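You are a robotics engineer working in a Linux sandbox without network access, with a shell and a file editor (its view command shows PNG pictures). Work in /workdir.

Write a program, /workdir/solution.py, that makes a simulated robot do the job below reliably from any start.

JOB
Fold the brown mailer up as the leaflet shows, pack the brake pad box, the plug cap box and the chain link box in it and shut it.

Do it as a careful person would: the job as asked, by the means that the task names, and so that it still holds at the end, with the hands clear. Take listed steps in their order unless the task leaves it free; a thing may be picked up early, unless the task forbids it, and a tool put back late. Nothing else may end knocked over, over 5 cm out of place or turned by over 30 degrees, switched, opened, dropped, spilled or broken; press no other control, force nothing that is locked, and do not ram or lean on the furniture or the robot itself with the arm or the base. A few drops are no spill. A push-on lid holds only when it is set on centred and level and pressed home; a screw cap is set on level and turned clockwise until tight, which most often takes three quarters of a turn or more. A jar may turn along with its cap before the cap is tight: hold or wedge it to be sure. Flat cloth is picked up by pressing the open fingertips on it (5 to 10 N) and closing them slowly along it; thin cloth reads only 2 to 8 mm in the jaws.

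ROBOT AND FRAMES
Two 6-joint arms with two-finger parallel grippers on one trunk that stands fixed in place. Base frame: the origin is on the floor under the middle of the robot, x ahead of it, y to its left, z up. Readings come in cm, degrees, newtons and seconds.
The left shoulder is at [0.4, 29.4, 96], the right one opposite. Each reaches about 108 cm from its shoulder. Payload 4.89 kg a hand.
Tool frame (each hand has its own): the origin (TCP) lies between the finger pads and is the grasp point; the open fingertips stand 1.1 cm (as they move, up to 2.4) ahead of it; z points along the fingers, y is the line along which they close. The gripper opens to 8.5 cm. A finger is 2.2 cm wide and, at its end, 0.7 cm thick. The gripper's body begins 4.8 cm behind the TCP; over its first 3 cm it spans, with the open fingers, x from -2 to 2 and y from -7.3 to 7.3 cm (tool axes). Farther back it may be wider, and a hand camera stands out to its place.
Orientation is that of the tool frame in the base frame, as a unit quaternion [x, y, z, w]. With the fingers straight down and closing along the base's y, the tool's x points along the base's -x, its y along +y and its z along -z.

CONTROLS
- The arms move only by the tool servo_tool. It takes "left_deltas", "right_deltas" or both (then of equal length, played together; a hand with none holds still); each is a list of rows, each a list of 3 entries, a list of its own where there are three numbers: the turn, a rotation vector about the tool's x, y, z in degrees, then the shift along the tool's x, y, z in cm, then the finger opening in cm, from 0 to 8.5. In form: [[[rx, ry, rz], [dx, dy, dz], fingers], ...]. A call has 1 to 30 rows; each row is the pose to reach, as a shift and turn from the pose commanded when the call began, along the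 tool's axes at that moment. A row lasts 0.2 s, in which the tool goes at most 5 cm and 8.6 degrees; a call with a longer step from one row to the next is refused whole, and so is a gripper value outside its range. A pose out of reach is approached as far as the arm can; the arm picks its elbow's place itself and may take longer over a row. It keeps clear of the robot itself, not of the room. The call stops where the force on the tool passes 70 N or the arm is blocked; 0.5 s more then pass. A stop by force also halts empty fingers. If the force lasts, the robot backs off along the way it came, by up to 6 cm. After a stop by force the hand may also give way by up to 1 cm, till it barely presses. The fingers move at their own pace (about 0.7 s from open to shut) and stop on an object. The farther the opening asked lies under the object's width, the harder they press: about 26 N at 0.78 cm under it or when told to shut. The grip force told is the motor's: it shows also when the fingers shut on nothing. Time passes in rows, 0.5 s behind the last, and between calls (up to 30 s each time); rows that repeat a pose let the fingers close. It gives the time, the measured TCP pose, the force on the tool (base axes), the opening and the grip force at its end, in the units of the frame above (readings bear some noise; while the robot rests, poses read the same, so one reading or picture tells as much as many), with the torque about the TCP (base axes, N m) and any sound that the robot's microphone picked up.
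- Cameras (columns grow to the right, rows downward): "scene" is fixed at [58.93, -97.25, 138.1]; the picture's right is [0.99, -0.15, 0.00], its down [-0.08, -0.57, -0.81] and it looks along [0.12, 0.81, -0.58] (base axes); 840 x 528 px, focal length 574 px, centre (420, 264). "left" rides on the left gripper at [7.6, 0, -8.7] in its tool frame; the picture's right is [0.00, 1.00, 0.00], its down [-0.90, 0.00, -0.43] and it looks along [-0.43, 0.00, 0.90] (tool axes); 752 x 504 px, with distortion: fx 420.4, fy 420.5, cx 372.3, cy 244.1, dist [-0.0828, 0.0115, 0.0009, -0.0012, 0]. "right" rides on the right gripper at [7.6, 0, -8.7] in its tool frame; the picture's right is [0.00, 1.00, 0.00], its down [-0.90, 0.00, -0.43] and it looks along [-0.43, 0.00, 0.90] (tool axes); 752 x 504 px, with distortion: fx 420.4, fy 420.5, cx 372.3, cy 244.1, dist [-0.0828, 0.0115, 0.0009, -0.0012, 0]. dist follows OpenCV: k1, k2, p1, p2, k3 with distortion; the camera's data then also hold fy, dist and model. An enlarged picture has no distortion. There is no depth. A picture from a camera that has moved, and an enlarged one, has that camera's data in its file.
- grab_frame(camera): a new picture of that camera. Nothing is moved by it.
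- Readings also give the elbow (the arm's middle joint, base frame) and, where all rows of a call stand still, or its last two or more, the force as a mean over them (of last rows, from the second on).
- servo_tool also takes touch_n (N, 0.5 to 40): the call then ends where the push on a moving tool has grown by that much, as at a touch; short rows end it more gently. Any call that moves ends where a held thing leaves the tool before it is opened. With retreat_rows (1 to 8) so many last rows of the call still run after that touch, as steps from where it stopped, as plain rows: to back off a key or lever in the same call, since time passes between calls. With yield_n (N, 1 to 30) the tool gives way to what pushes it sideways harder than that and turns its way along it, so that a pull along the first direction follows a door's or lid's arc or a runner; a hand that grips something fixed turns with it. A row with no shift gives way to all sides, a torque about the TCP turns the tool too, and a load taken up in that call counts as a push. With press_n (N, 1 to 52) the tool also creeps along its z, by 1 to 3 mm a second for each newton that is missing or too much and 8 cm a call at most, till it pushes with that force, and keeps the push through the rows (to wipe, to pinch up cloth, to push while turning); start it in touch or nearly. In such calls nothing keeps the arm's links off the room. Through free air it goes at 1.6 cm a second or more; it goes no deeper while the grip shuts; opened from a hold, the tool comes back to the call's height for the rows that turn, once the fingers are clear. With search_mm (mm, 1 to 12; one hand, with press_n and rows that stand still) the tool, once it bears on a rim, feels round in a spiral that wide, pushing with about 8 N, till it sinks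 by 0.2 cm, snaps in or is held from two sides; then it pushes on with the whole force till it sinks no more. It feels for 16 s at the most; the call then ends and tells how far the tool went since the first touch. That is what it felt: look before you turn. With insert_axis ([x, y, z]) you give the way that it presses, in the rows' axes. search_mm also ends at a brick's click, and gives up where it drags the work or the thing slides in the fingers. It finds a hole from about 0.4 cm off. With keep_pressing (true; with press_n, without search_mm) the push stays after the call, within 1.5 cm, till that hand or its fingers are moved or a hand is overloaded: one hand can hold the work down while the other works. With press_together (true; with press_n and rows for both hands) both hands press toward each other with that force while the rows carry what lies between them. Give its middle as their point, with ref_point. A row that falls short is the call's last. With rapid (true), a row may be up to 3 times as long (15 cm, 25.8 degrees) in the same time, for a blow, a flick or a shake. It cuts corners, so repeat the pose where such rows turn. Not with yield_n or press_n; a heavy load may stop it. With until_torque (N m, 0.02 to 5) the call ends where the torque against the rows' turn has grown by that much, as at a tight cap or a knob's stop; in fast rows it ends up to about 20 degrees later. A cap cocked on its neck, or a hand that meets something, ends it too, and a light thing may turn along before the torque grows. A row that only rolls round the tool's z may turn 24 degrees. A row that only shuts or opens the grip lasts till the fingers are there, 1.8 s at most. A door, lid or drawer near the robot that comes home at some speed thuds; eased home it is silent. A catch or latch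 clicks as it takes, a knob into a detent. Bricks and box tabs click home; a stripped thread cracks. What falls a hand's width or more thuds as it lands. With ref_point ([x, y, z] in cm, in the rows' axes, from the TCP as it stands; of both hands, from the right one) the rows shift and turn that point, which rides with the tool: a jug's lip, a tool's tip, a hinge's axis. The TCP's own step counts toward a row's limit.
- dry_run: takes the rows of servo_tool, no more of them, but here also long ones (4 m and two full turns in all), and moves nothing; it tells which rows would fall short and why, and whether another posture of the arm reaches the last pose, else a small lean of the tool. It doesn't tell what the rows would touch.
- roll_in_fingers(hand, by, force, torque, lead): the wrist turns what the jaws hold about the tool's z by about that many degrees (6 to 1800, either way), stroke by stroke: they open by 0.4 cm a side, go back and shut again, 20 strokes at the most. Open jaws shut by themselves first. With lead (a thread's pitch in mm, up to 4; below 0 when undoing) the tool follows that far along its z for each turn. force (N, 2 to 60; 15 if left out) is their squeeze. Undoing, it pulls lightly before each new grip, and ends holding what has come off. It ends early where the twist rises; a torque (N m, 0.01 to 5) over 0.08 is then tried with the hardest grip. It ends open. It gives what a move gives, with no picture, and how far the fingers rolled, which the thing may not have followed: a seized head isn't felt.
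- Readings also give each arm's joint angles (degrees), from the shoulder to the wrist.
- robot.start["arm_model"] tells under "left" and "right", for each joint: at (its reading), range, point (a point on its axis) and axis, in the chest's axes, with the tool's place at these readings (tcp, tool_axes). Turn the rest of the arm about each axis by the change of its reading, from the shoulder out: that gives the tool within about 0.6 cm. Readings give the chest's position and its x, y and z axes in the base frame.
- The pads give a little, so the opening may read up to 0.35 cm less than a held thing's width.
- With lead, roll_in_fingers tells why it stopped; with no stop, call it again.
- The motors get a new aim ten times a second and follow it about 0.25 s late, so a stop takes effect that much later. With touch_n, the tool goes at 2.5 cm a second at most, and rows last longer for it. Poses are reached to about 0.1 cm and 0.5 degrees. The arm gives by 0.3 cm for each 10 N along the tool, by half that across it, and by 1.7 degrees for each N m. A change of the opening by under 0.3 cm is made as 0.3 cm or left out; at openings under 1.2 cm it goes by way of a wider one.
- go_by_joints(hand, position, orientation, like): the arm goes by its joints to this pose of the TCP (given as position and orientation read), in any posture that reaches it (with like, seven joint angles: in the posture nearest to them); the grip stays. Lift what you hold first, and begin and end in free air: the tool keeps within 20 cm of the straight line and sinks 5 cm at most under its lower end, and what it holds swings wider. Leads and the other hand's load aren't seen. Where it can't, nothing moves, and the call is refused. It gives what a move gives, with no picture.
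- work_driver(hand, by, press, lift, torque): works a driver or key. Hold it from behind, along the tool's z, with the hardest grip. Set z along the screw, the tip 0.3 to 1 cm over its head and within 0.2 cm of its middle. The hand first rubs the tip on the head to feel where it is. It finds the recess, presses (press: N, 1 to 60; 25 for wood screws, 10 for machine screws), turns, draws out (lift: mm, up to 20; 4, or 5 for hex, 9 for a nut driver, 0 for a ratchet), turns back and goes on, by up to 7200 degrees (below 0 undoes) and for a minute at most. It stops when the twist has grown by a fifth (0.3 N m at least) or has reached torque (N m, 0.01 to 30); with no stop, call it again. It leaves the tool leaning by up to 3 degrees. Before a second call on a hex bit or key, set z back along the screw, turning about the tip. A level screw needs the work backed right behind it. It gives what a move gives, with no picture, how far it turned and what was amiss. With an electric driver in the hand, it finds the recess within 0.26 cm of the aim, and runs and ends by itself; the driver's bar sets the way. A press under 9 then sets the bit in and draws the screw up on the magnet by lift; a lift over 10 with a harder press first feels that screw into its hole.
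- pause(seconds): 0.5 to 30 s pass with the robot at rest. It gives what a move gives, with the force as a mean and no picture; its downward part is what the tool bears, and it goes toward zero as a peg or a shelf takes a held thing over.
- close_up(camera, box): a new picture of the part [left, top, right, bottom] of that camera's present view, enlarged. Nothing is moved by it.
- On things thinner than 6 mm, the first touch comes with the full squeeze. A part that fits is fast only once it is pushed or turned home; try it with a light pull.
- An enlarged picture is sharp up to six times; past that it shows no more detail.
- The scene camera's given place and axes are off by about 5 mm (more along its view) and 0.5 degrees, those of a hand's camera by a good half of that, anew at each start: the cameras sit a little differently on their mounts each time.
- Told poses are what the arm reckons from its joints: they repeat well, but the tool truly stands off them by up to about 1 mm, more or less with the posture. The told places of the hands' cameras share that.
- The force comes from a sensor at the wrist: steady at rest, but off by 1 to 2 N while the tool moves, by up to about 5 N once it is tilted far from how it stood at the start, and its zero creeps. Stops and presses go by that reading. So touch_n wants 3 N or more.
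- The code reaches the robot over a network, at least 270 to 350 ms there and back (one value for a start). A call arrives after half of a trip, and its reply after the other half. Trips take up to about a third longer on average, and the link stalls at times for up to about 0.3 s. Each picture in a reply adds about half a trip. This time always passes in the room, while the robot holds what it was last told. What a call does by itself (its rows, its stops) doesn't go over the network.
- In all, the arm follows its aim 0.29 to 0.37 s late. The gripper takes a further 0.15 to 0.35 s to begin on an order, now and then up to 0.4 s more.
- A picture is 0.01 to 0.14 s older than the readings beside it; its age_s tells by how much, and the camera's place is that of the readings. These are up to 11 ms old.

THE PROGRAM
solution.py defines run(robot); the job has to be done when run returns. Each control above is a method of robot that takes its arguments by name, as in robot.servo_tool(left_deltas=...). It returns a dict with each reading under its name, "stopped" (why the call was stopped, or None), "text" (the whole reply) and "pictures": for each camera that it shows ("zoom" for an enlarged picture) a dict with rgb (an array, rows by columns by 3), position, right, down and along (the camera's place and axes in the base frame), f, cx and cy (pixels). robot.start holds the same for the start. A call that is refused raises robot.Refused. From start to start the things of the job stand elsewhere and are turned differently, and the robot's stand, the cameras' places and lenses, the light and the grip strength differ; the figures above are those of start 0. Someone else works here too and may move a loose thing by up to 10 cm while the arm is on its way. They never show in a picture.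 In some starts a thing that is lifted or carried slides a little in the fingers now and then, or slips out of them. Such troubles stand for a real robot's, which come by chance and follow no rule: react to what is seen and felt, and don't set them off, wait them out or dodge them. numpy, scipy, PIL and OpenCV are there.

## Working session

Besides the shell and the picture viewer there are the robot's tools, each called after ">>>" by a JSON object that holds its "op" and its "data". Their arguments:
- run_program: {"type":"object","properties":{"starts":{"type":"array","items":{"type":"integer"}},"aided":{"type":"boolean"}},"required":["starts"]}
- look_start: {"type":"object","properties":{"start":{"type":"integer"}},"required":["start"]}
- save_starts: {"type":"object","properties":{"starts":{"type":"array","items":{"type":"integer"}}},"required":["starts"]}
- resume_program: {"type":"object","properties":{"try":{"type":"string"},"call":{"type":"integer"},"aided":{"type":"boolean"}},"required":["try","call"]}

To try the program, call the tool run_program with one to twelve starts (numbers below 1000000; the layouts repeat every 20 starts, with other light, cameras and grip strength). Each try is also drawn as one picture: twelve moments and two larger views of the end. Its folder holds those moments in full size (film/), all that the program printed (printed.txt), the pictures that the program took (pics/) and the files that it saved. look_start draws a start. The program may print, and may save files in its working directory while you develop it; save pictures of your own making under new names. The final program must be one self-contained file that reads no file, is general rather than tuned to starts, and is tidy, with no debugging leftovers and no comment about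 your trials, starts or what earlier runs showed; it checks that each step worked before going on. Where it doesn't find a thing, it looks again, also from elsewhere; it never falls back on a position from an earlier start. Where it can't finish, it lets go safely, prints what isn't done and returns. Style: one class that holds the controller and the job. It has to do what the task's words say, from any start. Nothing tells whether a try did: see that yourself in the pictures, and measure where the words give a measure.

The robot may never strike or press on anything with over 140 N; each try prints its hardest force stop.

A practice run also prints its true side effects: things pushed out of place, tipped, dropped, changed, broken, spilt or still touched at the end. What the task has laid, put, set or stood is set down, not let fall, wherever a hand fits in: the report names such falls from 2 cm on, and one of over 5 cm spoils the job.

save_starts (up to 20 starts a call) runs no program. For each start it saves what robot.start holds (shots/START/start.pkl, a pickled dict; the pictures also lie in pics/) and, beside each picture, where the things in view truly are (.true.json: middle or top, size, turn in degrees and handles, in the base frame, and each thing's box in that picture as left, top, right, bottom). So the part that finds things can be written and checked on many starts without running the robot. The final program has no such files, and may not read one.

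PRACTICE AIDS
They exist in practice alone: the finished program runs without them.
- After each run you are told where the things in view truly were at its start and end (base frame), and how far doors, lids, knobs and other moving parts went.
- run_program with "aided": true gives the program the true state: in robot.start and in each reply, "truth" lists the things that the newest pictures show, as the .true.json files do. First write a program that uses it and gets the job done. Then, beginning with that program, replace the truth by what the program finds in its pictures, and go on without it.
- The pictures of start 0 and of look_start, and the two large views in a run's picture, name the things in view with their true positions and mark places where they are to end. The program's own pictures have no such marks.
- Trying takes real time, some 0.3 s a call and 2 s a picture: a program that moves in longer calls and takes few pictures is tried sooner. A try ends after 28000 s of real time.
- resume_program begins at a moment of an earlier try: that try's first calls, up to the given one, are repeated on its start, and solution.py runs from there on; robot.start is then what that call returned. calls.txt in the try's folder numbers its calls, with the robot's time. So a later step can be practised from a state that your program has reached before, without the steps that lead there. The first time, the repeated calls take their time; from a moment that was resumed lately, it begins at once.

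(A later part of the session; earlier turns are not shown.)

View /workdir/ends044.png

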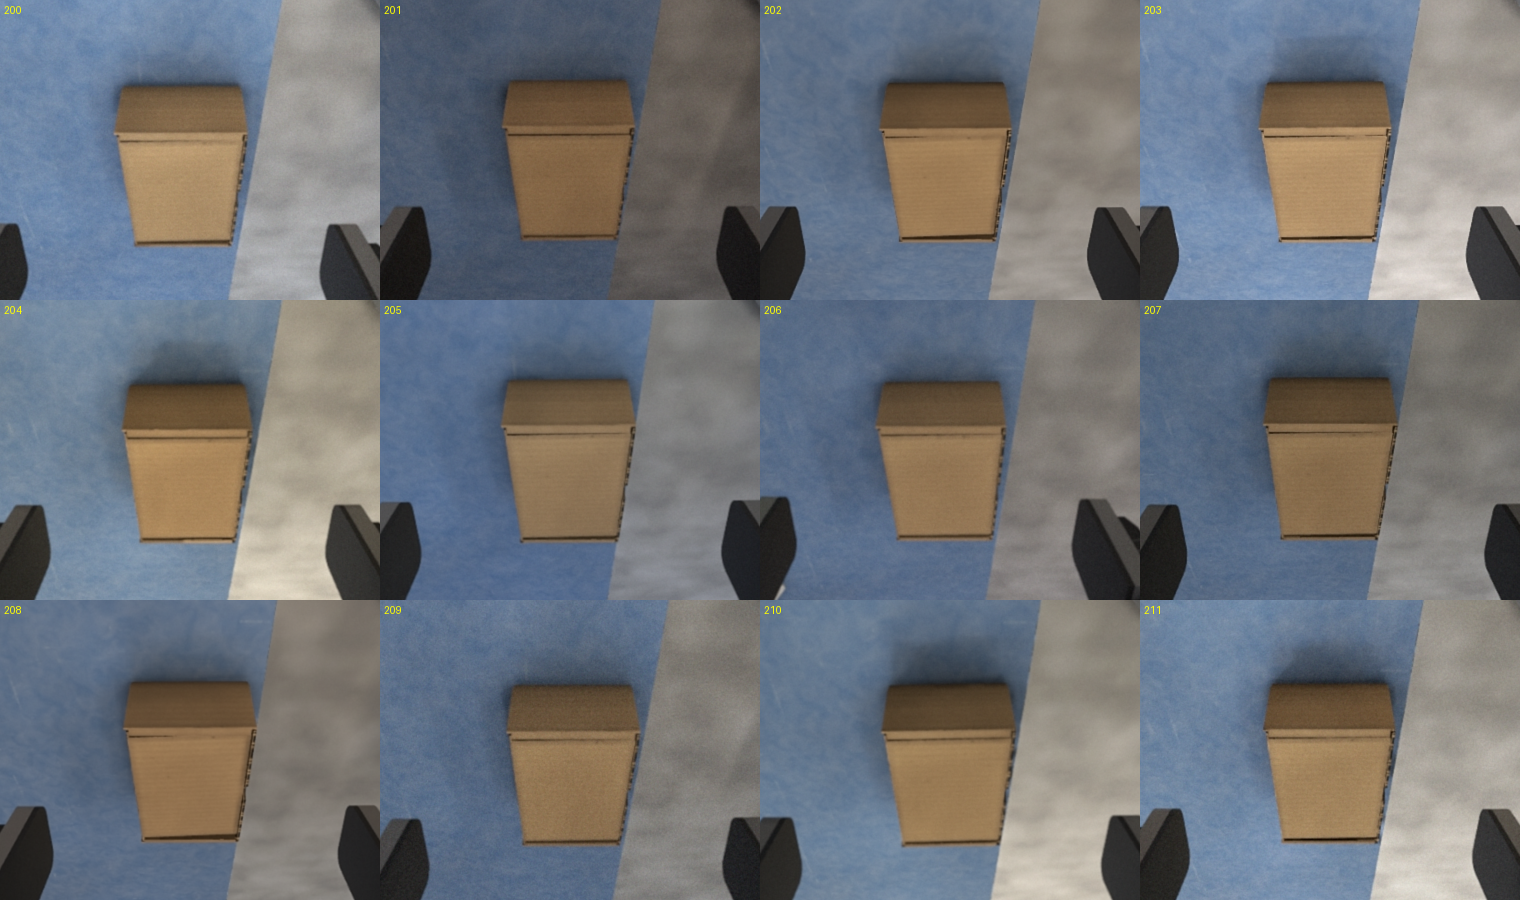

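View /workdir/leaf209.png

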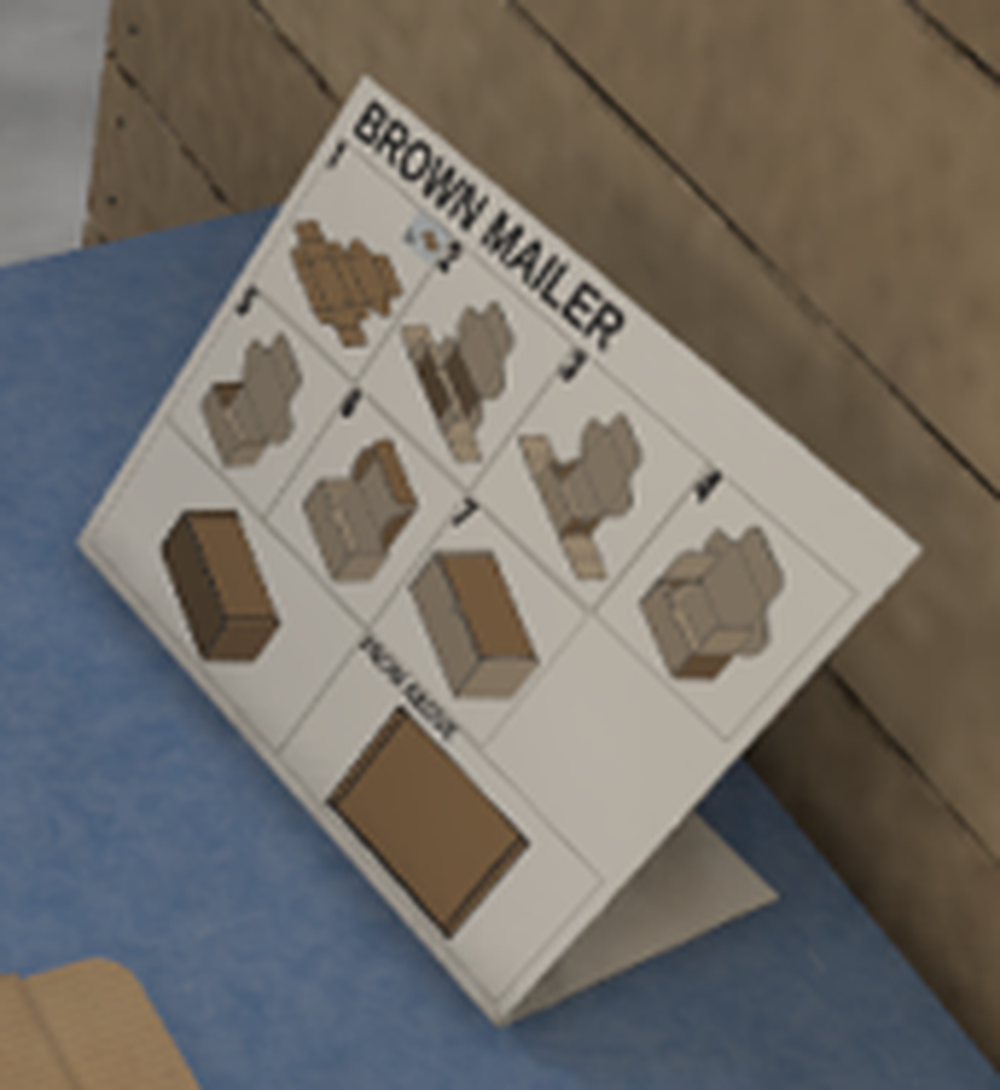

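```bash
cd /workdir && cat sum.sh; head -5 runs/044_start209/calls.txt | cut -c1-250; for s in 200 201 202 203 204 205 206 207 208 209 210 211; do echo == $s $(wc -l < runs/044_start$s/calls.txt); cut -c1-300 runs/044_start$s/calls.txt | grep -v -E "^[0-9]+ +[0-9.]+ ?s? +(servo_tool|grab_frame)[^a-z]*$" | sed -E 's/[0-9.]+//g' | sort | uniq -c | sort -rn | head -8; done
```

```text
#!/bin/bash
# compact log of the last $1 runs
for d in $(ls -d runs/* | tail -$1); do echo "== $d"; sed -E 's/ pose \[[^]]*\]//; s/ tilt 0//; s/  +/ /g; s/\[ /[/g; s/ \]/]/g; s/ lT=8[12]//; s/ rT=8[12]//; s/ [lr](FE|BE|O)=(88|89|90)//g; s/ [lr]I=(98|99|100)//g; s/folded/fo/; s/mismatch/mm/; s/roll_side_wall/roll/; s/find_tray/tray/' $d/log.txt | tr '\n' ';' | fold -w 2000; echo; done
1 2.5 s servo_tool
2 2.9 s grab_frame
3 3.6 s grab_frame
4 7.0 s servo_tool
5 12.2 s servo_tool
== 200 215
== 201 213
== 202 226
== 203 234
== 204 218
== 205 234
== 206 229
== 207 224
== 208 229
== 209 244
== 210 227
== 211 228
```

>>> {"op": "run_program", "data": {"starts": [212,213,214,215,216,217,218,219,224,231,246,269], "aided": false}}

```text
start 212: the program ran to its end; ended at 729 s after 251 calls; force stops 0; side effects: none; picture: runs/045_start212/film.png
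truly, at the start (base frame, cm): brown mailer middle [75.5, 3.9, 74.1], turned -70.0 degrees; brake pad box middle [71.3, 46.9, 74.8], turned 102.0 degrees; brown mailer inside top [75.9, 4.0, 74.3], turned -70.0 degrees; plug cap box middle [77.9, -25.6, 74.8], turned 86.0 degrees; chain link box middle [70.6, -17.8, 74.8], turned -137.0 degrees; brown mailer right front ear middle [71.1, -9.9, 74.1], turned to -0.0 degrees (shut 90.0, open 0.0); brown mailer left inner wall middle [68.9, 22.5, 74.1], turned to 0.0 degrees (shut 90.0, open 0.0); brown mailer left wall top middle [70.1, 19.1, 74.1], turned to 0.0 degrees (shut 90.0, open 0.0); brown mailer right inner wall middle [82.1, -14.7, 74.1], turned to 0.0 degrees (shut 90.0, open 0.0); brown mailer left outer wall middle [71.3, 15.8, 74.1], turned to -0.0 degrees (shut 90.0, open 0.0); brown mailer right wall top middle [81.0, -11.4, 74.1], turned to 0.0 degrees (shut 90.0, open 0.0); brown mailer left front ear middle [63.4, 11.8, 74.1], turned to -0.0 degrees (shut 90.0, open 0.0); brown mailer right outer wall middle [79.8, -8.0, 74.1], turned to -0.0 degrees (shut 90.0, open 0.0); brown mailer front wall middle [67.2, 0.9, 74.1], turned to 0.0 degrees (shut 90.0, open 0.0); brown mailer left back ear middle [79.9, 17.7, 74.1], turned to 0.0 degrees (shut 90.0, open 0.0); brown mailer right back ear middle [87.6, -4.0, 74.1], turned to 0.0 degrees (shut 90.0, open 0.0)
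truly, at the end (base frame, cm): brown mailer middle [71.0, -0.2, 74.1], turned -89.0 degrees; brake pad box middle [71.1, 2.5, 75.1], turned -179.0 degrees; brown mailer inside top [71.4, -0.2, 74.3], turned -89.0 degrees; plug cap box middle [71.1, -3.3, 75.1], turned 1.0 degrees; chain link box middle [70.7, 1.9, 76.8], turned -179.0 degrees; brown mailer right lid wing middle [70.9, -8.1, 82.5], turned to 96.8 degrees (shut 90.0, open 0.0); brown mailer right wall top middle [71.1, -9.2, 80.7], turned to 81.7 degrees (shut 90.0, open 0.0); brown mailer left wall top middle [70.8, 8.8, 80.7], turned to 80.0 degrees (shut 90.0, open 0.0); brown mailer left lid wing middle [70.6, 7.4, 82.5], turned to 103.1 degrees (shut 90.0, open 0.0)
truly, parts that move: brown mailer right front ear turns from 90 (shut) to 0 (open) degrees: -0 at the start, -61.7 to 168.7 on the way, 89.5 at the end; brown mailer left inner wall turns from 90 (shut) to 0 (open) degrees: 0 at the start, 0 to 110.1 on the way, 99.3 at the end; brown mailer left wall top turns from 90 (shut) to 0 (open) degrees: 0 at the start, -0.5 to 90 on the way, 80 at the end; brown mailer right inner wall turns from 90 (shut) to 0 (open) degrees: 0 at the start, 0 to 107.6 on the way, 97.6 at the end; brown mailer left outer wall turns from 90 (shut) to 0 (open) degrees: -0 at the start, -0 to 90.4 on the way, 89.7 at the end; brown mailer right wall top turns from 90 (shut) to 0 (open) degrees: 0 at the start, 0 to 99.4 on the way, 81.7 at the end; brown mailer left front ear turns from 90 (shut) to 0 (open) degrees: -0 at the start, -61.7 to 167.9 on the way, 89.5 at the end; brown mailer right outer wall turns from 90 (shut) to 0 (open) degrees: -0 at the start, -0 to 90.3 on the way, 89.6 at the end
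Stopped: the lid did not stay shut. Not done: shut the mailer.

start 213: the program ran to its end; ended at 664 s after 226 calls; force stops 0; side effects: none; picture: runs/045_start213/film.png
truly, at the start (base frame, cm): brown mailer middle [75.4, -5.5, 74.1], turned -106.0 degrees; brake pad box middle [70.0, 30.5, 74.8], turned -88.0 degrees; brown mailer inside top [75.7, -5.6, 74.3], turned -106.0 degrees; plug cap box middle [97.9, -25.9, 74.8], turned 173.0 degrees; chain link box middle [74.1, -37.7, 74.8], turned -121.0 degrees; brown mailer right inner wall middle [69.9, -24.4, 74.1], turned to 0.0 degrees (shut 90.0, open 0.0); brown mailer right wall top middle [70.9, -21.0, 74.1], turned to 0.0 degrees (shut 90.0, open 0.0); brown mailer left front ear middle [70.1, 8.0, 74.1], turned to -0.0 degrees (shut 90.0, open 0.0); brown mailer right outer wall middle [71.8, -17.6, 74.1], turned to -0.0 degrees (shut 90.0, open 0.0); brown mailer right back ear middle [80.6, -19.0, 74.1], turned to 0.0 degrees (shut 90.0, open 0.0); brown mailer front wall middle [66.8, -3.0, 74.1], turned to 0.0 degrees (shut 90.0, open 0.0); brown mailer right front ear middle [63.7, -14.1, 74.1], turned to -0.0 degrees (shut 90.0, open 0.0); brown mailer left outer wall middle [78.9, 6.6, 74.1], turned to -0.0 degrees (shut 90.0, open 0.0); brown mailer left wall top middle [79.9, 10.1, 74.1], turned to 0.0 degrees (shut 90.0, open 0.0); brown mailer left inner wall middle [80.8, 13.4, 74.1], turned to 0.0 degrees (shut 90.0, open 0.0); brown mailer right lid wing middle [89.4, -20.6, 74.1], turned to 0.0 degrees (shut 90.0, open 0.0)
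truly, at the end (base frame, cm): brown mailer middle [65.7, -0.1, 74.1], turned -89.0 degrees; brake pad box middle [66.3, 2.4, 75.1], turned -1.0 degrees; brown mailer inside top [66.1, -0.1, 74.3], turned -89.0 degrees; plug cap box middle [66.2, -3.2, 75.1], turned 180.0 degrees; chain link box middle [66.9, 1.9, 76.8], turned -179.0 degrees; brown mailer right wall top middle [65.8, -9.1, 80.7], turned to 81.3 degrees (shut 90.0, open 0.0); brown mailer left wall top middle [65.6, 8.9, 80.7], turned to 79.7 degrees (shut 90.0, open 0.0); brown mailer right outer wall middle [65.8, -9.4, 77.4], turned to 89.6 degrees (shut 90.0, open 0.0); brown mailer left outer wall middle [65.6, 9.3, 77.4], turned to 89.7 degrees (shut 90.0, open 0.0); brown mailer right inner wall middle [65.8, -8.7, 77.6], turned to 98.0 degrees (shut 90.0, open 0.0); brown mailer left inner wall middle [65.6, 8.6, 77.6], turned to 99.5 degrees (shut 90.0, open 0.0)
truly, parts that move: brown mailer right inner wall turns from 90 (shut) to 0 (open) degrees: 0 at the start, 0 to 110.4 on the way, 98 at the end; brown mailer right wall top turns from 90 (shut) to 0 (open) degrees: 0 at the start, 0 to 99.3 on the way, 81.3 at the end; brown mailer left front ear turns from 90 (shut) to 0 (open) degrees: -0 at the start, -62.5 to 169 on the way, 89.5 at the end; brown mailer right outer wall turns from 90 (shut) to 0 (open) degrees: -0 at the start, -0 to 90.2 on the way, 89.6 at the end; brown mailer right back ear turns from 90 (shut) to 0 (open) degrees: 0 at the start, -32.5 to 170 on the way, 89.5 at the end; brown mailer front wall turns from 90 (shut) to 0 (open) degrees: 0 at the start, 0 to 156.8 on the way, 89.2 at the end; brown mailer right front ear turns from 90 (shut) to 0 (open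) degrees: -0 at the start, -62.5 to 167.2 on the way, 89.5 at the end; brown mailer left outer wall turns from 90 (shut) to 0 (open) degrees: -0 at the start, -0 to 90.4 on the way, 89.7 at the end
The mailer is folded, packed and shut.

start 214: the program ran to its end; ended at 594 s after 202 calls; force stops 0; side effects: none; picture: runs/045_start214/film.png
truly, at the start (base frame, cm): brown mailer middle [74.4, -1.9, 74.1], turned -53.0 degrees; brake pad box middle [69.3, 32.4, 74.8], turned 121.0 degrees; brown mailer inside top [74.7, -1.6, 74.3], turned -53.0 degrees; plug cap box middle [93.4, -28.3, 74.8], turned -41.0 degrees; chain link box middle [73.7, -36.7, 74.8], turned 24.0 degrees; brown mailer left inner wall middle [62.5, 13.9, 74.1], turned to 0.0 degrees (shut 90.0, open 0.0); brown mailer left wall top middle [64.7, 11.1, 74.1], turned to 0.0 degrees (shut 90.0, open 0.0); brown mailer left back ear middle [74.5, 12.6, 74.1], turned to 0.0 degrees (shut 90.0, open 0.0); brown mailer left outer wall middle [66.8, 8.2, 74.1], turned to -0.0 degrees (shut 90.0, open 0.0); brown mailer left lid wing middle [82.1, 17.2, 74.1], turned to 0.0 degrees (shut 90.0, open 0.0); brown mailer right front ear middle [74.3, -16.3, 74.1], turned to -0.0 degrees (shut 90.0, open 0.0); brown mailer front wall middle [67.3, -7.2, 74.1], turned to 0.0 degrees (shut 90.0, open 0.0); brown mailer left front ear middle [60.5, 2.1, 74.1], turned to -0.0 degrees (shut 90.0, open 0.0); brown mailer back wall middle [81.5, 3.5, 74.1], turned to -0.0 degrees (shut 90.0, open 0.0); brown mailer right outer wall middle [82.0, -11.9, 74.1], turned to -0.0 degrees (shut 90.0, open 0.0); brown mailer right wall top middle [84.1, -14.8, 74.1], turned to 0.0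 degrees (shut 90.0, open 0.0)
truly, at the end (base frame, cm): brown mailer middle [66.0, 0.0, 74.1], turned -90.0 degrees; brake pad box middle [66.3, 2.5, 75.1], turned 178.0 degrees; brown mailer inside top [66.4, 0.0, 74.3], turned -90.0 degrees; plug cap box middle [66.7, -3.1, 75.1], turned 0.0 degrees; chain link box middle [66.3, 2.1, 76.8], turned 0.0 degrees; brown mailer left wall top middle [65.9, 9.0, 80.7], turned to 79.5 degrees (shut 90.0, open 0.0); brown mailer right wall top middle [66.0, -9.1, 80.7], turned to 80.9 degrees (shut 90.0, open 0.0); brown mailer right outer wall middle [66.0, -9.4, 77.4], turned to 89.6 degrees (shut 90.0, open 0.0); brown mailer left outer wall middle [65.9, 9.3, 77.4], turned to 89.7 degrees (shut 90.0, open 0.0); brown mailer left inner wall middle [65.9, 8.6, 77.6], turned to 99.8 degrees (shut 90.0, open 0.0); brown mailer right inner wall middle [66.0, -8.7, 77.6], turned to 98.4 degrees (shut 90.0, open 0.0)
truly, parts that move: brown mailer left inner wall turns from 90 (shut) to 0 (open) degrees: 0 at the start, 0 to 110.6 on the way, 99.8 at the end; brown mailer left wall top turns from 90 (shut) to 0 (open) degrees: 0 at the start, -0.5 to 85.9 on the way, 79.5 at the end; brown mailer left back ear turns from 90 (shut) to 0 (open) degrees: 0 at the start, -31.5 to 172 on the way, 89.5 at the end; brown mailer left outer wall turns from 90 (shut) to 0 (open) degrees: -0 at the start, -0 to 90.4 on the way, 89.7 at the end; brown mailer left lid wing turns from 90 (shut) to 0 (open) degrees: 0 at the start, 0 to 172 on the way, 103.2 at the end; brown mailer right front ear turns from 90 (shut) to 0 (open) degrees: -0 at the start, -59.7 to 168.5 on the way, 89.5 at the end; brown mailer front wall turns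 from 90 (shut) to 0 (open) degrees: 0 at the start, 0 to 156.1 on the way, 89.2 at the end; brown mailer left front ear turns from 90 (shut) to 0 (open) degrees: -0 at the start, -59.7 to 168.2 on the way, 89.5 at the end
The mailer is folded, packed and shut.

start 215: the program ran to its end; ended at 706 s after 257 calls; force stops 0; side effects: none; picture: runs/045_start215/film.png
truly, at the start (base frame, cm): brown mailer middle [77.0, -9.4, 74.1], turned -69.0 degrees; brake pad box middle [77.4, 28.2, 74.8], turned -102.0 degrees; brown mailer inside top [77.4, -9.2, 74.3], turned -69.0 degrees; plug cap box middle [63.3, -29.0, 74.8], turned 37.0 degrees; chain link box middle [78.4, -40.0, 74.8], turned -162.0 degrees; brown mailer left inner wall middle [70.1, 9.1, 74.1], turned to 0.0 degrees (shut 90.0, open 0.0); brown mailer left wall top middle [71.3, 5.8, 74.1], turned to 0.0 degrees (shut 90.0, open 0.0); brown mailer left outer wall middle [72.6, 2.4, 74.1], turned to -0.0 degrees (shut 90.0, open 0.0); brown mailer left front ear middle [64.8, -1.7, 74.1], turned to -0.0 degrees (shut 90.0, open 0.0); brown mailer left back ear middle [81.2, 4.5, 74.1], turned to 0.0 degrees (shut 90.0, open 0.0); brown mailer right front ear middle [72.8, -23.2, 74.1], turned to -0.0 degrees (shut 90.0, open 0.0); brown mailer left lid wing middle [89.8, 6.7, 74.1], turned to 0.0 degrees (shut 90.0, open 0.0); brown mailer right inner wall middle [83.9, -27.8, 74.1], turned to 0.0 degrees (shut 90.0, open 0.0); brown mailer right wall top middle [82.7, -24.5, 74.1], turned to 0.0 degrees (shut 90.0, open 0.0); brown mailer front wall middle [68.7, -12.5, 74.1], turned to 0.0 degrees (shut 90.0, open 0.0); brown mailer back wall middle [85.3, -6.3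, 74.1], turned to -0.0 degrees (shut 90.0, open 0.0)
truly, at the end (base frame, cm): brown mailer middle [66.0, -0.1, 74.1], turned -89.0 degrees; brake pad box middle [66.2, 1.9, 75.1], turned -180.0 degrees; brown mailer inside top [66.4, -0.1, 74.3], turned -89.0 degrees; plug cap box middle [66.0, -3.2, 75.1], turned 0.0 degrees; chain link box middle [66.0, 1.9, 76.8], turned 180.0 degrees; brown mailer left wall top middle [65.9, 8.9, 80.7], turned to 80.4 degrees (shut 90.0, open 0.0); brown mailer right wall top middle [66.0, -9.1, 80.7], turned to 81.7 degrees (shut 90.0, open 0.0); brown mailer left outer wall middle [65.9, 9.3, 77.4], turned to 89.7 degrees (shut 90.0, open 0.0); brown mailer right outer wall middle [66.0, -9.4, 77.4], turned to 89.6 degrees (shut 90.0, open 0.0); brown mailer left inner wall middle [65.9, 8.6, 77.6], turned to 98.8 degrees (shut 90.0, open 0.0); brown mailer right inner wall middle [66.0, -8.7, 77.6], turned to 97.6 degrees (shut 90.0, open 0.0)
truly, parts that move: brown mailer left inner wall turns from 90 (shut) to 0 (open) degrees: 0 at the start, 0 to 100.1 on the way, 98.8 at the end; brown mailer left wall top turns from 90 (shut) to 0 (open) degrees: 0 at the start, -0.5 to 91.3 on the way, 80.4 at the end; brown mailer left outer wall turns from 90 (shut) to 0 (open) degrees: -0 at the start, -0 to 90.4 on the way, 89.7 at the end; brown mailer left front ear turns from 90 (shut) to 0 (open) degrees: -0 at the start, -56 to 170.1 on the way, 89.5 at the end; brown mailer left back ear turns from 90 (shut) to 0 (open) degrees: 0 at the start, -33.4 to 172 on the way, 89.5 at the end; brown mailer right front ear turns from 90 (shut) to 0 (open) degrees: -0 at the start, -56 to 169.8 on the way, 89.5 at the end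; brown mailer left lid wing turns from 90 (shut) to 0 (open) degrees: 0 at the start, 0 to 172 on the way, 103.2 at the end; brown mailer right inner wall turns from 90 (shut) to 0 (open) degrees: 0 at the start, 0 to 108.1 on the way, 97.6 at the end
The mailer is folded, packed and shut.

start 216: the program ran to its end; ended at 670 s after 233 calls; force stops 0; side effects: none; picture: runs/045_start216/film.png
truly, at the start (base frame, cm): brown mailer middle [78.3, -2.2, 74.1], turned -51.0 degrees; brake pad box middle [76.3, 34.8, 74.8], turned 18.0 degrees; brown mailer inside top [78.6, -1.9, 74.3], turned -51.0 degrees; plug cap box middle [70.2, -29.6, 74.8], turned -105.0 degrees; chain link box middle [83.7, -26.8, 74.8], turned -109.0 degrees; brown mailer right front ear middle [78.6, -16.6, 74.1], turned to -0.0 degrees (shut 90.0, open 0.0); brown mailer left inner wall middle [66.0, 13.2, 74.1], turned to -0.0 degrees (shut 90.0, open 0.0); brown mailer front wall middle [71.3, -7.7, 74.1], turned to 0.0 degrees (shut 90.0, open 0.0); brown mailer right wall top middle [88.4, -14.8, 74.1], turned to 0.0 degrees (shut 90.0, open 0.0); brown mailer right inner wall middle [90.6, -17.6, 74.1], turned to 0.0 degrees (shut 90.0, open 0.0); brown mailer right outer wall middle [86.1, -12.0, 74.1], turned to -0.0 degrees (shut 90.0, open 0.0); brown mailer left wall top middle [68.2, 10.5, 74.1], turned to -0.0 degrees (shut 90.0, open 0.0); brown mailer left outer wall middle [70.4, 7.7, 74.1], turned to -0.0 degrees (shut 90.0, open 0.0); brown mailer left back ear middle [77.9, 12.3, 74.1], turned to 0.0 degrees (shut 90.0, open 0.0); brown mailer left lid wing middle [85.4, 17.1, 74.1], turned to 0.0 degrees (shut 90.0, open 0.0);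 brown mailer left front ear middle [64.2, 1.3, 74.1], turned to -0.0 degrees (shut 90.0, open 0.0)
truly, at the end (base frame, cm): brown mailer middle [71.1, 0.0, 74.1], turned -89.0 degrees; brake pad box middle [71.3, 2.5, 75.1], turned 0.0 degrees; brown mailer inside top [71.5, 0.0, 74.3], turned -89.0 degrees; plug cap box middle [70.8, -3.2, 75.1], turned -180.0 degrees; chain link box middle [70.7, 2.0, 76.8], turned -180.0 degrees; brown mailer left wall top middle [70.9, 9.0, 80.7], turned to 80.0 degrees (shut 90.0, open 0.0); brown mailer right wall top middle [71.2, -9.0, 80.7], turned to 82.0 degrees (shut 90.0, open 0.0)
truly, parts that move: brown mailer right front ear turns from 90 (shut) to 0 (open) degrees: -0 at the start, -59.2 to 168.6 on the way, 89.5 at the end; brown mailer left inner wall turns from 90 (shut) to 0 (open) degrees: -0 at the start, -0 to 111 on the way, 99.3 at the end; brown mailer front wall turns from 90 (shut) to 0 (open) degrees: 0 at the start, 0 to 155.8 on the way, 89.2 at the end; brown mailer right wall top turns from 90 (shut) to 0 (open) degrees: 0 at the start, 0 to 99.2 on the way, 82 at the end; brown mailer right inner wall turns from 90 (shut) to 0 (open) degrees: 0 at the start, 0 to 108.2 on the way, 97.3 at the end; brown mailer right outer wall turns from 90 (shut) to 0 (open) degrees: -0 at the start, -0 to 90.2 on the way, 89.6 at the end; brown mailer left wall top turns from 90 (shut) to 0 (open) degrees: -0 at the start, -0.5 to 90.5 on the way, 80 at the end; brown mailer left outer wall turns from 90 (shut) to 0 (open) degrees: -0 at the start, -0 to 90.4 on the way, 89.7 at the end
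The mailer is folded, packed and shut.

start 217: the program ran to its end; ended at 629 s after 213 calls; force stops 0; side effects: none; picture: runs/045_start217/film.png
truly, at the start (base frame, cm): brown mailer middle [74.2, 6.2, 74.1], turned -106.0 degrees; brake pad box middle [72.2, 40.3, 74.8], turned 125.0 degrees; brown mailer inside top [74.6, 6.1, 74.3], turned -106.0 degrees; plug cap box middle [87.9, -26.8, 74.8], turned -161.0 degrees; chain link box middle [78.8, -17.7, 74.8], turned -21.0 degrees; brown mailer left front ear middle [69.0, 19.7, 74.1], turned to -0.0 degrees (shut 90.0, open 0.0); brown mailer left inner wall middle [79.8, 25.1, 74.1], turned to 0.0 degrees (shut 90.0, open 0.0); brown mailer left wall top middle [78.8, 21.7, 74.1], turned to 0.0 degrees (shut 90.0, open 0.0); brown mailer left outer wall middle [77.8, 18.3, 74.1], turned to -0.0 degrees (shut 90.0, open 0.0); brown mailer right inner wall middle [68.7, -12.7, 74.1], turned to 0.0 degrees (shut 90.0, open 0.0); brown mailer right front ear middle [62.6, -2.4, 74.1], turned to -0.0 degrees (shut 90.0, open 0.0); brown mailer right wall top middle [69.6, -9.3, 74.1], turned to 0.0 degrees (shut 90.0, open 0.0); brown mailer front wall middle [65.7, 8.7, 74.1], turned to 0.0 degrees (shut 90.0, open 0.0); brown mailer right outer wall middle [70.7, -5.9, 74.1], turned to -0.0 degrees (shut 90.0, open 0.0); brown mailer left back ear middle [85.9, 14.8, 74.1], turned to 0.0 degrees (shut 90.0, open 0.0); brown mailer right back ear middle [79.4, -7.3, 74.1], turned to 0.0 degrees (shut 90.0, open 0.0)
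truly, at the end (base frame, cm): brown mailer middle [65.9, -0.1, 74.1], turned -89.0 degrees; brake pad box middle [66.0, 2.5, 75.1], turned -180.0 degrees; brown mailer inside top [66.3, -0.1, 74.3], turned -89.0 degrees; plug cap box middle [65.7, -3.2, 75.1], turned -180.0 degrees; chain link box middle [65.7, 1.9, 76.8], turned 0.0 degrees; brown mailer right wall top middle [66.1, -9.1, 80.7], turned to 81.2 degrees (shut 90.0, open 0.0); brown mailer left wall top middle [65.8, 8.9, 80.7], turned to 80.6 degrees (shut 90.0, open 0.0); brown mailer right outer wall middle [66.1, -9.5, 77.4], turned to 89.6 degrees (shut 90.0, open 0.0); brown mailer left outer wall middle [65.8, 9.2, 77.4], turned to 89.6 degrees (shut 90.0, open 0.0); brown mailer right inner wall middle [66.1, -8.8, 77.6], turned to 98.0 degrees (shut 90.0, open 0.0)
truly, parts that move: brown mailer left front ear turns from 90 (shut) to 0 (open) degrees: -0 at the start, -65.5 to 167.2 on the way, 89.5 at the end; brown mailer left inner wall turns from 90 (shut) to 0 (open) degrees: 0 at the start, 0 to 109 on the way, 98.7 at the end; brown mailer left wall top turns from 90 (shut) to 0 (open) degrees: 0 at the start, -0.5 to 92.5 on the way, 80.6 at the end; brown mailer left outer wall turns from 90 (shut) to 0 (open) degrees: -0 at the start, -0 to 90.3 on the way, 89.6 at the end; brown mailer right inner wall turns from 90 (shut) to 0 (open) degrees: 0 at the start, 0 to 108.1 on the way, 98 at the end; brown mailer right front ear turns from 90 (shut) to 0 (open) degrees: -0 at the start, -65.5 to 166.2 on the way, 89.5 at the end; brown mailer right wall top turns from 90 (shut) to 0 (open) degrees: 0 at the start, 0 to 99.1 on the way, 81.2 at the end; brown mailer front wall turns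 from 90 (shut) to 0 (open) degrees: 0 at the start, 0 to 157.6 on the way, 89.2 at the end
The mailer is folded, packed and shut.

start 218: the program ran to its end; ended at 758 s after 245 calls; force stops 0; side effects: none; picture: runs/045_start218/film.png
truly, at the start (base frame, cm): brown mailer middle [87.6, 7.6, 74.1], turned 75.0 degrees; brake pad box middle [78.0, 35.9, 74.8], turned -62.0 degrees; brown mailer inside top [87.2, 7.7, 74.3], turned 75.0 degrees; plug cap box middle [70.9, -28.6, 74.8], turned -46.0 degrees; chain link box middle [69.2, -19.4, 74.8], turned 155.0 degrees; brown mailer right lid wing middle [73.2, 22.3, 74.1], turned to 0.0 degrees (shut 90.0, open 0.0); brown mailer tuck flap middle [62.4, 14.1, 74.1], turned to -0.0 degrees (shut 90.0, open 0.0); brown mailer lid middle [70.5, 12.0, 74.1], turned to -0.0 degrees (shut 90.0, open 0.0); brown mailer right back ear middle [82.0, 20.9, 74.1], turned to 0.0 degrees (shut 90.0, open 0.0); brown mailer left inner wall middle [82.7, -11.5, 74.1], turned to 0.0 degrees (shut 90.0, open 0.0); brown mailer left lid wing middle [67.9, 1.7, 74.1], turned to 0.0 degrees (shut 90.0, open 0.0); brown mailer back wall middle [79.0, 9.8, 74.1], turned to -0.0 degrees (shut 90.0, open 0.0); brown mailer left back ear middle [76.2, -1.4, 74.1], turned to 0.0 degrees (shut 90.0, open 0.0); brown mailer left wall top middle [83.5, -8.1, 74.1], turned to 0.0 degrees (shut 90.0, open 0.0); brown mailer right wall top middle [91.7, 23.2, 74.1], turned to 0.0 degrees (shut 90.0, open 0.0); brown mailer right outer wall middle [90.8, 19.8, 74.1], turned to -0.0 degrees (shut 90.0, open 0.0)
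truly, at the end (base frame, cm): brown mailer middle [71.0, 0.0, 74.1], turned -90.0 degrees; brake pad box middle [70.9, 2.2, 75.1], turned 0.0 degrees; brown mailer inside top [71.4, 0.0, 74.3], turned -90.0 degrees; plug cap box middle [70.9, -2.9, 75.1], turned -1.0 degrees; chain link box middle [70.9, 2.1, 76.8], turned 180.0 degrees; brown mailer left wall top middle [71.1, 9.0, 80.7], turned to 80.4 degrees (shut 90.0, open 0.0); brown mailer right wall top middle [71.0, -9.0, 80.7], turned to 80.7 degrees (shut 90.0, open 0.0)
truly, parts that move: brown mailer right lid wing turns from 90 (shut) to 0 (open) degrees: 0 at the start, 0 to 172 on the way, 96.6 at the end; brown mailer tuck flap turns from 90 (shut) to 0 (open) degrees: -0 at the start, -0 to 111.6 on the way, 90.5 at the end; brown mailer lid turns from 90 (shut) to 0 (open) degrees: -0 at the start, -1.1 to 89.2 on the way, 89.2 at the end; brown mailer right back ear turns from 90 (shut) to 0 (open) degrees: 0 at the start, -33.3 to 172 on the way, 89.5 at the end; brown mailer left inner wall turns from 90 (shut) to 0 (open) degrees: 0 at the start, 0 to 110.3 on the way, 98.9 at the end; brown mailer left lid wing turns from 90 (shut) to 0 (open) degrees: 0 at the start, 0 to 172 on the way, 103.2 at the end; brown mailer back wall turns from 90 (shut) to 0 (open) degrees: -0 at the start, -0.5 to 150.8 on the way, 91.2 at the end; brown mailer left back ear turns from 90 (shut) to 0 (open) degrees: 0 at the start, -33.3 to 172 on the way, 89.5 at the end
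The mailer is folded, packed and shut.

start 219: the program ran to its end; ended at 674 s after 219 calls; force stops 0; side effects: none; picture: runs/045_start219/film.png
truly, at the start (base frame, cm): brown mailer middle [80.7, -18.6, 74.1], turned -3.0 degrees; brake pad box middle [69.8, 32.7, 74.8], turned 65.0 degrees; brown mailer inside top [80.7, -18.2, 74.3], turned -3.0 degrees; plug cap box middle [82.6, -38.1, 74.8], turned -59.0 degrees; chain link box middle [69.3, -38.8, 74.8], turned 93.0 degrees; brown mailer left lid wing middle [71.0, -0.4, 74.1], turned to 0.0 degrees (shut 90.0, open 0.0); brown mailer left back ear middle [69.7, -9.2, 74.1], turned to 0.0 degrees (shut 90.0, open 0.0); brown mailer tuck flap middle [82.1, 7.4, 74.1], turned to -0.0 degrees (shut 90.0, open 0.0); brown mailer lid middle [81.6, -1.0, 74.1], turned to -0.0 degrees (shut 90.0, open 0.0); brown mailer back wall middle [81.2, -9.7, 74.1], turned to -0.0 degrees (shut 90.0, open 0.0); brown mailer left inner wall middle [61.0, -17.6, 74.1], turned to 0.0 degrees (shut 90.0, open 0.0); brown mailer left wall top middle [64.5, -17.7, 74.1], turned to -0.0 degrees (shut 90.0, open 0.0); brown mailer left front ear middle [68.7, -26.7, 74.1], turned to -0.0 degrees (shut 90.0, open 0.0); brown mailer left outer wall middle [68.1, -17.9, 74.1], turned to -0.0 degrees (shut 90.0, open 0.0); brown mailer right lid wing middle [92.2, -1.5, 74.1], turned to 0.0 degrees (shut 90.0, open 0.0); brown mailer front wall middle [80.2, -27.4, 74.1], turned to 0.0 degrees (shut 90.0, open 0.0)
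truly, at the end (base frame, cm): brown mailer middle [66.1, 0.0, 74.1], turned -89.0 degrees; brake pad box middle [66.2, 2.1, 75.1], turned 1.0 degrees; brown mailer inside top [66.5, 0.0, 74.3], turned -89.0 degrees; plug cap box middle [66.0, -3.0, 75.1], turned 0.0 degrees; chain link box middle [66.0, 2.0, 76.8], turned 0.0 degrees; brown mailer right wall top middle [66.2, -9.0, 80.7], turned to 81.3 degrees (shut 90.0, open 0.0); brown mailer left wall top middle [66.0, 9.0, 80.7], turned to 81.3 degrees (shut 90.0, open 0.0); brown mailer right outer wall middle [66.2, -9.4, 77.4], turned to 89.6 degrees (shut 90.0, open 0.0); brown mailer left outer wall middle [65.9, 9.3, 77.4], turned to 89.6 degrees (shut 90.0, open 0.0); brown mailer right inner wall middle [66.2, -8.6, 77.6], turned to 98.0 degrees (shut 90.0, open 0.0); brown mailer left inner wall middle [66.0, 8.6, 77.6], turned to 98.0 degrees (shut 90.0, open 0.0)
truly, parts that move: brown mailer left lid wing turns from 90 (shut) to 0 (open) degrees: 0 at the start, 0 to 172 on the way, 103.2 at the end; brown mailer left back ear turns from 90 (shut) to 0 (open) degrees: 0 at the start, -36.5 to 172 on the way, 89.5 at the end; brown mailer tuck flap turns from 90 (shut) to 0 (open) degrees: -0 at the start, -0 to 115.3 on the way, 88.4 at the end; brown mailer lid turns from 90 (shut) to 0 (open) degrees: -0 at the start, -1.3 to 91.2 on the way, 91.2 at the end; brown mailer back wall turns from 90 (shut) to 0 (open) degrees: -0 at the start, -0.8 to 152 on the way, 91.2 at the end; brown mailer left inner wall turns from 90 (shut) to 0 (open) degrees: 0 at the start, 0 to 110.1 on the way, 98 at the end; brown mailer left wall top turns from 90 (shut) to 0 (open) degrees: -0 at the start, -0.5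 to 98.1 on the way, 81.3 at the end; brown mailer left front ear turns from 90 (shut) to 0 (open) degrees: -0 at the start, -61.2 to 168.6 on the way, 89.5 at the end
The mailer is folded, packed and shut.

start 224: the program ran to its end; ended at 670 s after 224 calls; force stops 0; side effects: none; picture: runs/045_start224/film.png
truly, at the start (base frame, cm): brown mailer middle [80.2, -3.6, 74.1], turned 9.0 degrees; brake pad box middle [78.7, 40.6, 74.8], turned -93.0 degrees; brown mailer inside top [80.2, -3.2, 74.3], turned 9.0 degrees; plug cap box middle [77.3, -34.6, 74.8], turned -133.0 degrees; chain link box middle [65.3, -19.5, 74.8], turned 131.0 degrees; brown mailer left lid wing middle [67.0, 12.2, 74.1], turned to 0.0 degrees (shut 90.0, open 0.0); brown mailer left front ear middle [70.3, -14.0, 74.1], turned to -0.0 degrees (shut 90.0, open 0.0); brown mailer tuck flap middle [76.1, 22.1, 74.1], turned to -0.0 degrees (shut 90.0, open 0.0); brown mailer left inner wall middle [60.8, -6.7, 74.1], turned to 0.0 degrees (shut 90.0, open 0.0); brown mailer lid middle [77.4, 13.9, 74.1], turned to -0.0 degrees (shut 90.0, open 0.0); brown mailer left wall top middle [64.3, -6.1, 74.1], turned to -0.0 degrees (shut 90.0, open 0.0); brown mailer left outer wall middle [67.8, -5.5, 74.1], turned to -0.0 degrees (shut 90.0, open 0.0); brown mailer left back ear middle [67.5, 3.3, 74.1], turned to 0.0 degrees (shut 90.0, open 0.0); brown mailer front wall middle [81.7, -12.3, 74.1], turned to 0.0 degrees (shut 90.0, open 0.0); brown mailer back wall middle [78.8, 5.3, 74.1], turned to -0.0 degrees (shut 90.0, open 0.0); brown mailer right lid wing middle [87.9, 15.6, 74.1], turned to 0.0 degrees (shut 90.0, open 0.0)
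truly, at the end (base frame, cm): brown mailer middle [66.2, 0.0, 74.1], turned -90.0 degrees; brake pad box middle [66.4, 2.3, 75.1], turned 179.0 degrees; brown mailer inside top [66.6, 0.0, 74.3], turned -90.0 degrees; plug cap box middle [65.6, -3.3, 75.1], turned 179.0 degrees; chain link box middle [65.5, 1.8, 76.8], turned -180.0 degrees; brown mailer right wall top middle [66.2, -9.1, 80.7], turned to 81.4 degrees (shut 90.0, open 0.0); brown mailer left wall top middle [66.2, 9.0, 80.7], turned to 79.8 degrees (shut 90.0, open 0.0); brown mailer right outer wall middle [66.2, -9.4, 77.4], turned to 89.6 degrees (shut 90.0, open 0.0); brown mailer left outer wall middle [66.2, 9.3, 77.4], turned to 89.7 degrees (shut 90.0, open 0.0); brown mailer right inner wall middle [66.2, -8.7, 77.6], turned to 97.9 degrees (shut 90.0, open 0.0)
truly, parts that move: brown mailer left lid wing turns from 90 (shut) to 0 (open) degrees: 0 at the start, 0 to 172 on the way, 103.2 at the end; brown mailer left front ear turns from 90 (shut) to 0 (open) degrees: -0 at the start, -63.4 to 167.6 on the way, 89.5 at the end; brown mailer tuck flap turns from 90 (shut) to 0 (open) degrees: -0 at the start, -0 to 114.8 on the way, 88.6 at the end; brown mailer left inner wall turns from 90 (shut) to 0 (open) degrees: 0 at the start, 0 to 110.1 on the way, 99.5 at the end; brown mailer lid turns from 90 (shut) to 0 (open) degrees: -0 at the start, -1.3 to 91 on the way, 91 at the end; brown mailer left wall top turns from 90 (shut) to 0 (open) degrees: -0 at the start, -0.5 to 90.3 on the way, 79.8 at the end; brown mailer left outer wall turns from 90 (shut) to 0 (open) degrees: -0 at the start, -0 to 90.3 on the way, 89.7 at the end; brown mailer left back ear turns from 90 (shut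) to 0 (open) degrees: 0 at the start, -31.6 to 172 on the way, 89.5 at the end
The mailer is folded, packed and shut.

start 231: the program ran to its end; ended at 721 s after 243 calls; force stops 0; side effects: none; picture: runs/045_start231/film.png
truly, at the start (base frame, cm): brown mailer middle [80.5, 16.2, 74.1], turned -172.0 degrees; brake pad box middle [80.5, 36.4, 74.8], turned 16.0 degrees; brown mailer inside top [80.6, 15.8, 74.3], turned -172.0 degrees; plug cap box middle [64.8, -14.5, 74.8], turned -91.0 degrees; chain link box middle [90.0, -25.4, 74.8], turned -92.0 degrees; brown mailer right front ear middle [68.0, 23.3, 74.1], turned to -0.0 degrees (shut 90.0, open 0.0); brown mailer right inner wall middle [61.0, 13.6, 74.1], turned to 0.0 degrees (shut 90.0, open 0.0); brown mailer right lid wing middle [72.3, -2.7, 74.1], turned to 0.0 degrees (shut 90.0, open 0.0); brown mailer right wall top middle [64.5, 14.0, 74.1], turned to 0.0 degrees (shut 90.0, open 0.0); brown mailer right outer wall middle [68.0, 14.5, 74.1], turned to -0.0 degrees (shut 90.0, open 0.0); brown mailer right back ear middle [70.3, 6.0, 74.1], turned to 0.0 degrees (shut 90.0, open 0.0); brown mailer front wall middle [79.3, 25.0, 74.1], turned to 0.0 degrees (shut 90.0, open 0.0); brown mailer tuck flap middle [83.9, -9.6, 74.1], turned to -0.0 degrees (shut 90.0, open 0.0); brown mailer lid middle [82.8, -1.3, 74.1], turned to -0.0 degrees (shut 90.0, open 0.0); brown mailer back wall middle [81.7, 7.3, 74.1], turned to -0.0 degrees (shut 90.0, open 0.0)
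truly, at the end (base frame, cm): brown mailer middle [66.1, -0.1, 74.1], turned -89.0 degrees; brake pad box middle [66.3, 2.1, 75.1], turned 0.0 degrees; brown mailer inside top [66.5, -0.1, 74.3], turned -89.0 degrees; plug cap box middle [65.9, -3.0, 75.1], turned 180.0 degrees; chain link box middle [66.0, 2.1, 76.8], turned 180.0 degrees; brown mailer right wall top middle [66.2, -9.1, 80.7], turned to 80.5 degrees (shut 90.0, open 0.0); brown mailer left wall top middle [66.0, 9.0, 80.7], turned to 79.8 degrees (shut 90.0, open 0.0); brown mailer right outer wall middle [66.2, -9.4, 77.4], turned to 89.6 degrees (shut 90.0, open 0.0); brown mailer left outer wall middle [66.0, 9.3, 77.4], turned to 89.7 degrees (shut 90.0, open 0.0); brown mailer right inner wall middle [66.2, -8.7, 77.6], turned to 98.7 degrees (shut 90.0, open 0.0); brown mailer left inner wall middle [66.1, 8.6, 77.6], turned to 99.5 degrees (shut 90.0, open 0.0)
truly, parts that move: brown mailer right front ear turns from 90 (shut) to 0 (open) degrees: -0 at the start, -59.5 to 170.8 on the way, 89.5 at the end; brown mailer right inner wall turns from 90 (shut) to 0 (open) degrees: 0 at the start, 0 to 108.3 on the way, 98.7 at the end; brown mailer right lid wing turns from 90 (shut) to 0 (open) degrees: 0 at the start, 0 to 172 on the way, 96.5 at the end; brown mailer right wall top turns from 90 (shut) to 0 (open) degrees: 0 at the start, 0 to 99.4 on the way, 80.5 at the end; brown mailer right outer wall turns from 90 (shut) to 0 (open) degrees: -0 at the start, -0 to 90.3 on the way, 89.6 at the end; brown mailer right back ear turns from 90 (shut) to 0 (open) degrees: 0 at the start, -33.4 to 167.9 on the way, 89.5 at the end; brown mailer front wall turns from 90 (shut) to 0 (open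) degrees: 0 at the start, -0.1 to 155.9 on the way, 89.2 at the end; brown mailer tuck flap turns from 90 (shut) to 0 (open) degrees: -0 at the start, -0 to 114.3 on the way, 88.4 at the end
The mailer is folded, packed and shut.

start 246: the program ran to its end; ended at 670 s after 224 calls; force stops 0; side effects: none; picture: runs/045_start246/film.png
truly, at the start (base frame, cm): brown mailer middle [78.3, -1.8, 74.1], turned -51.0 degrees; brake pad box middle [76.2, 30.8, 74.8], turned -10.0 degrees; brown mailer inside top [78.6, -1.5, 74.3], turned -51.0 degrees; plug cap box middle [72.0, -24.6, 74.8], turned 1.0 degrees; chain link box middle [87.7, -30.7, 74.8], turned -102.0 degrees; brown mailer left inner wall middle [66.0, 13.6, 74.1], turned to -0.0 degrees (shut 90.0, open 0.0); brown mailer left wall top middle [68.2, 10.9, 74.1], turned to -0.0 degrees (shut 90.0, open 0.0); brown mailer left outer wall middle [70.4, 8.1, 74.1], turned to -0.0 degrees (shut 90.0, open 0.0); brown mailer left back ear middle [78.0, 12.7, 74.1], turned to 0.0 degrees (shut 90.0, open 0.0); brown mailer left front ear middle [64.3, 1.7, 74.1], turned to -0.0 degrees (shut 90.0, open 0.0); brown mailer left lid wing middle [85.5, 17.5, 74.1], turned to 0.0 degrees (shut 90.0, open 0.0); brown mailer right front ear middle [78.6, -16.2, 74.1], turned to -0.0 degrees (shut 90.0, open 0.0); brown mailer front wall middle [71.3, -7.3, 74.1], turned to 0.0 degrees (shut 90.0, open 0.0); brown mailer back wall middle [85.3, 3.8, 74.1], turned to -0.0 degrees (shut 90.0, open 0.0); brown mailer lid middle [92.1, 9.2, 74.1], turned to -0.0 degrees (shut 90.0, open 0.0); brown mailer right outer wall middle [86.1, -11.6, 74.1], turned to -0.0 degrees (shut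 90.0, open 0.0)
truly, at the end (base frame, cm): brown mailer middle [70.8, 0.0, 74.1], turned -89.0 degrees; brake pad box middle [71.0, 2.5, 75.1], turned 1.0 degrees; brown mailer inside top [71.2, 0.0, 74.3], turned -89.0 degrees; plug cap box middle [71.0, -3.3, 75.1], turned 0.0 degrees; chain link box middle [71.0, 1.8, 76.8], turned -180.0 degrees; brown mailer right wall top middle [70.9, -9.1, 80.7], turned to 82.0 degrees (shut 90.0, open 0.0); brown mailer left wall top middle [70.7, 9.0, 80.7], turned to 79.7 degrees (shut 90.0, open 0.0)
truly, parts that move: brown mailer left inner wall turns from 90 (shut) to 0 (open) degrees: -0 at the start, -0 to 110.6 on the way, 99.5 at the end; brown mailer left wall top turns from 90 (shut) to 0 (open) degrees: -0 at the start, -0.5 to 89 on the way, 79.7 at the end; brown mailer left outer wall turns from 90 (shut) to 0 (open) degrees: -0 at the start, -0 to 90.3 on the way, 89.7 at the end; brown mailer left back ear turns from 90 (shut) to 0 (open) degrees: 0 at the start, -31.7 to 172 on the way, 89.5 at the end; brown mailer left front ear turns from 90 (shut) to 0 (open) degrees: -0 at the start, -66.5 to 165.2 on the way, 89.5 at the end; brown mailer left lid wing turns from 90 (shut) to 0 (open) degrees: 0 at the start, 0 to 172 on the way, 103.2 at the end; brown mailer right front ear turns from 90 (shut) to 0 (open) degrees: -0 at the start, -66.5 to 168.6 on the way, 89.5 at the end; brown mailer front wall turns from 90 (shut) to 0 (open) degrees: 0 at the start, 0 to 157.9 on the way, 89.2 at the end
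The mailer is folded, packed and shut.

start 269: the program ran to its end; ended at 655 s after 225 calls; force stops 0; side effects: none; picture: runs/045_start269/film.png
truly, at the start (base frame, cm): brown mailer middle [72.3, -11.1, 74.1], turned -89.0 degrees; brake pad box middle [83.0, 23.7, 74.8], turned 144.0 degrees; brown mailer inside top [72.7, -11.1, 74.3], turned -89.0 degrees; plug cap box middle [98.9, -36.7, 74.8], turned 36.0 degrees; chain link box middle [69.7, -45.1, 74.8], turned 106.0 degrees; brown mailer left front ear middle [63.5, 0.4, 74.1], turned to -0.0 degrees (shut 90.0, open 0.0); brown mailer left inner wall middle [72.2, 8.7, 74.1], turned to 0.0 degrees (shut 90.0, open 0.0); brown mailer left wall top middle [72.2, 5.1, 74.1], turned to 0.0 degrees (shut 90.0, open 0.0); brown mailer right front ear middle [63.7, -22.6, 74.1], turned to -0.0 degrees (shut 90.0, open 0.0); brown mailer left outer wall middle [72.2, 1.5, 74.1], turned to -0.0 degrees (shut 90.0, open 0.0); brown mailer right inner wall middle [72.5, -30.8, 74.1], turned to 0.0 degrees (shut 90.0, open 0.0); brown mailer right wall top middle [72.5, -27.2, 74.1], turned to 0.0 degrees (shut 90.0, open 0.0); brown mailer front wall middle [63.5, -11.1, 74.1], turned to -0.0 degrees (shut 90.0, open 0.0); brown mailer right outer wall middle [72.5, -23.7, 74.1], turned to -0.0 degrees (shut 90.0, open 0.0); brown mailer left back ear middle [81.0, 0.5, 74.1], turned to 0.0 degrees (shut 90.0, open 0.0)
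truly, at the end (base frame, cm): brown mailer middle [70.3, -0.2, 74.1], turned -89.0 degrees; brake pad box middle [70.3, 2.5, 75.1], turned -179.0 degrees; brown mailer inside top [70.7, -0.1, 74.3], turned -89.0 degrees; plug cap box middle [71.0, -3.3, 75.1], turned 0.0 degrees; chain link box middle [71.6, 1.8, 76.8], turned -180.0 degrees; brown mailer right wall top middle [70.4, -9.2, 80.7], turned to 81.3 degrees (shut 90.0, open 0.0); brown mailer left wall top middle [70.2, 8.9, 80.7], turned to 79.3 degrees (shut 90.0, open 0.0)
truly, parts that move: brown mailer left front ear turns from 90 (shut) to 0 (open) degrees: -0 at the start, -58.8 to 166 on the way, 89.5 at the end; brown mailer left inner wall turns from 90 (shut) to 0 (open) degrees: 0 at the start, 0 to 110.7 on the way, 100 at the end; brown mailer left wall top turns from 90 (shut) to 0 (open) degrees: 0 at the start, -0.5 to 87.1 on the way, 79.3 at the end; brown mailer right front ear turns from 90 (shut) to 0 (open) degrees: -0 at the start, -58.8 to 167.7 on the way, 89.5 at the end; brown mailer left outer wall turns from 90 (shut) to 0 (open) degrees: -0 at the start, -0 to 90.4 on the way, 89.7 at the end; brown mailer right inner wall turns from 90 (shut) to 0 (open) degrees: 0 at the start, 0 to 108.2 on the way, 98 at the end; brown mailer right wall top turns from 90 (shut) to 0 (open) degrees: 0 at the start, 0 to 99.1 on the way, 81.3 at the end; brown mailer front wall turns from 90 (shut) to 0 (open) degrees: -0 at the start, -0.1 to 155.8 on the way, 89.2 at the end
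The mailer is folded, packed and shut.
```

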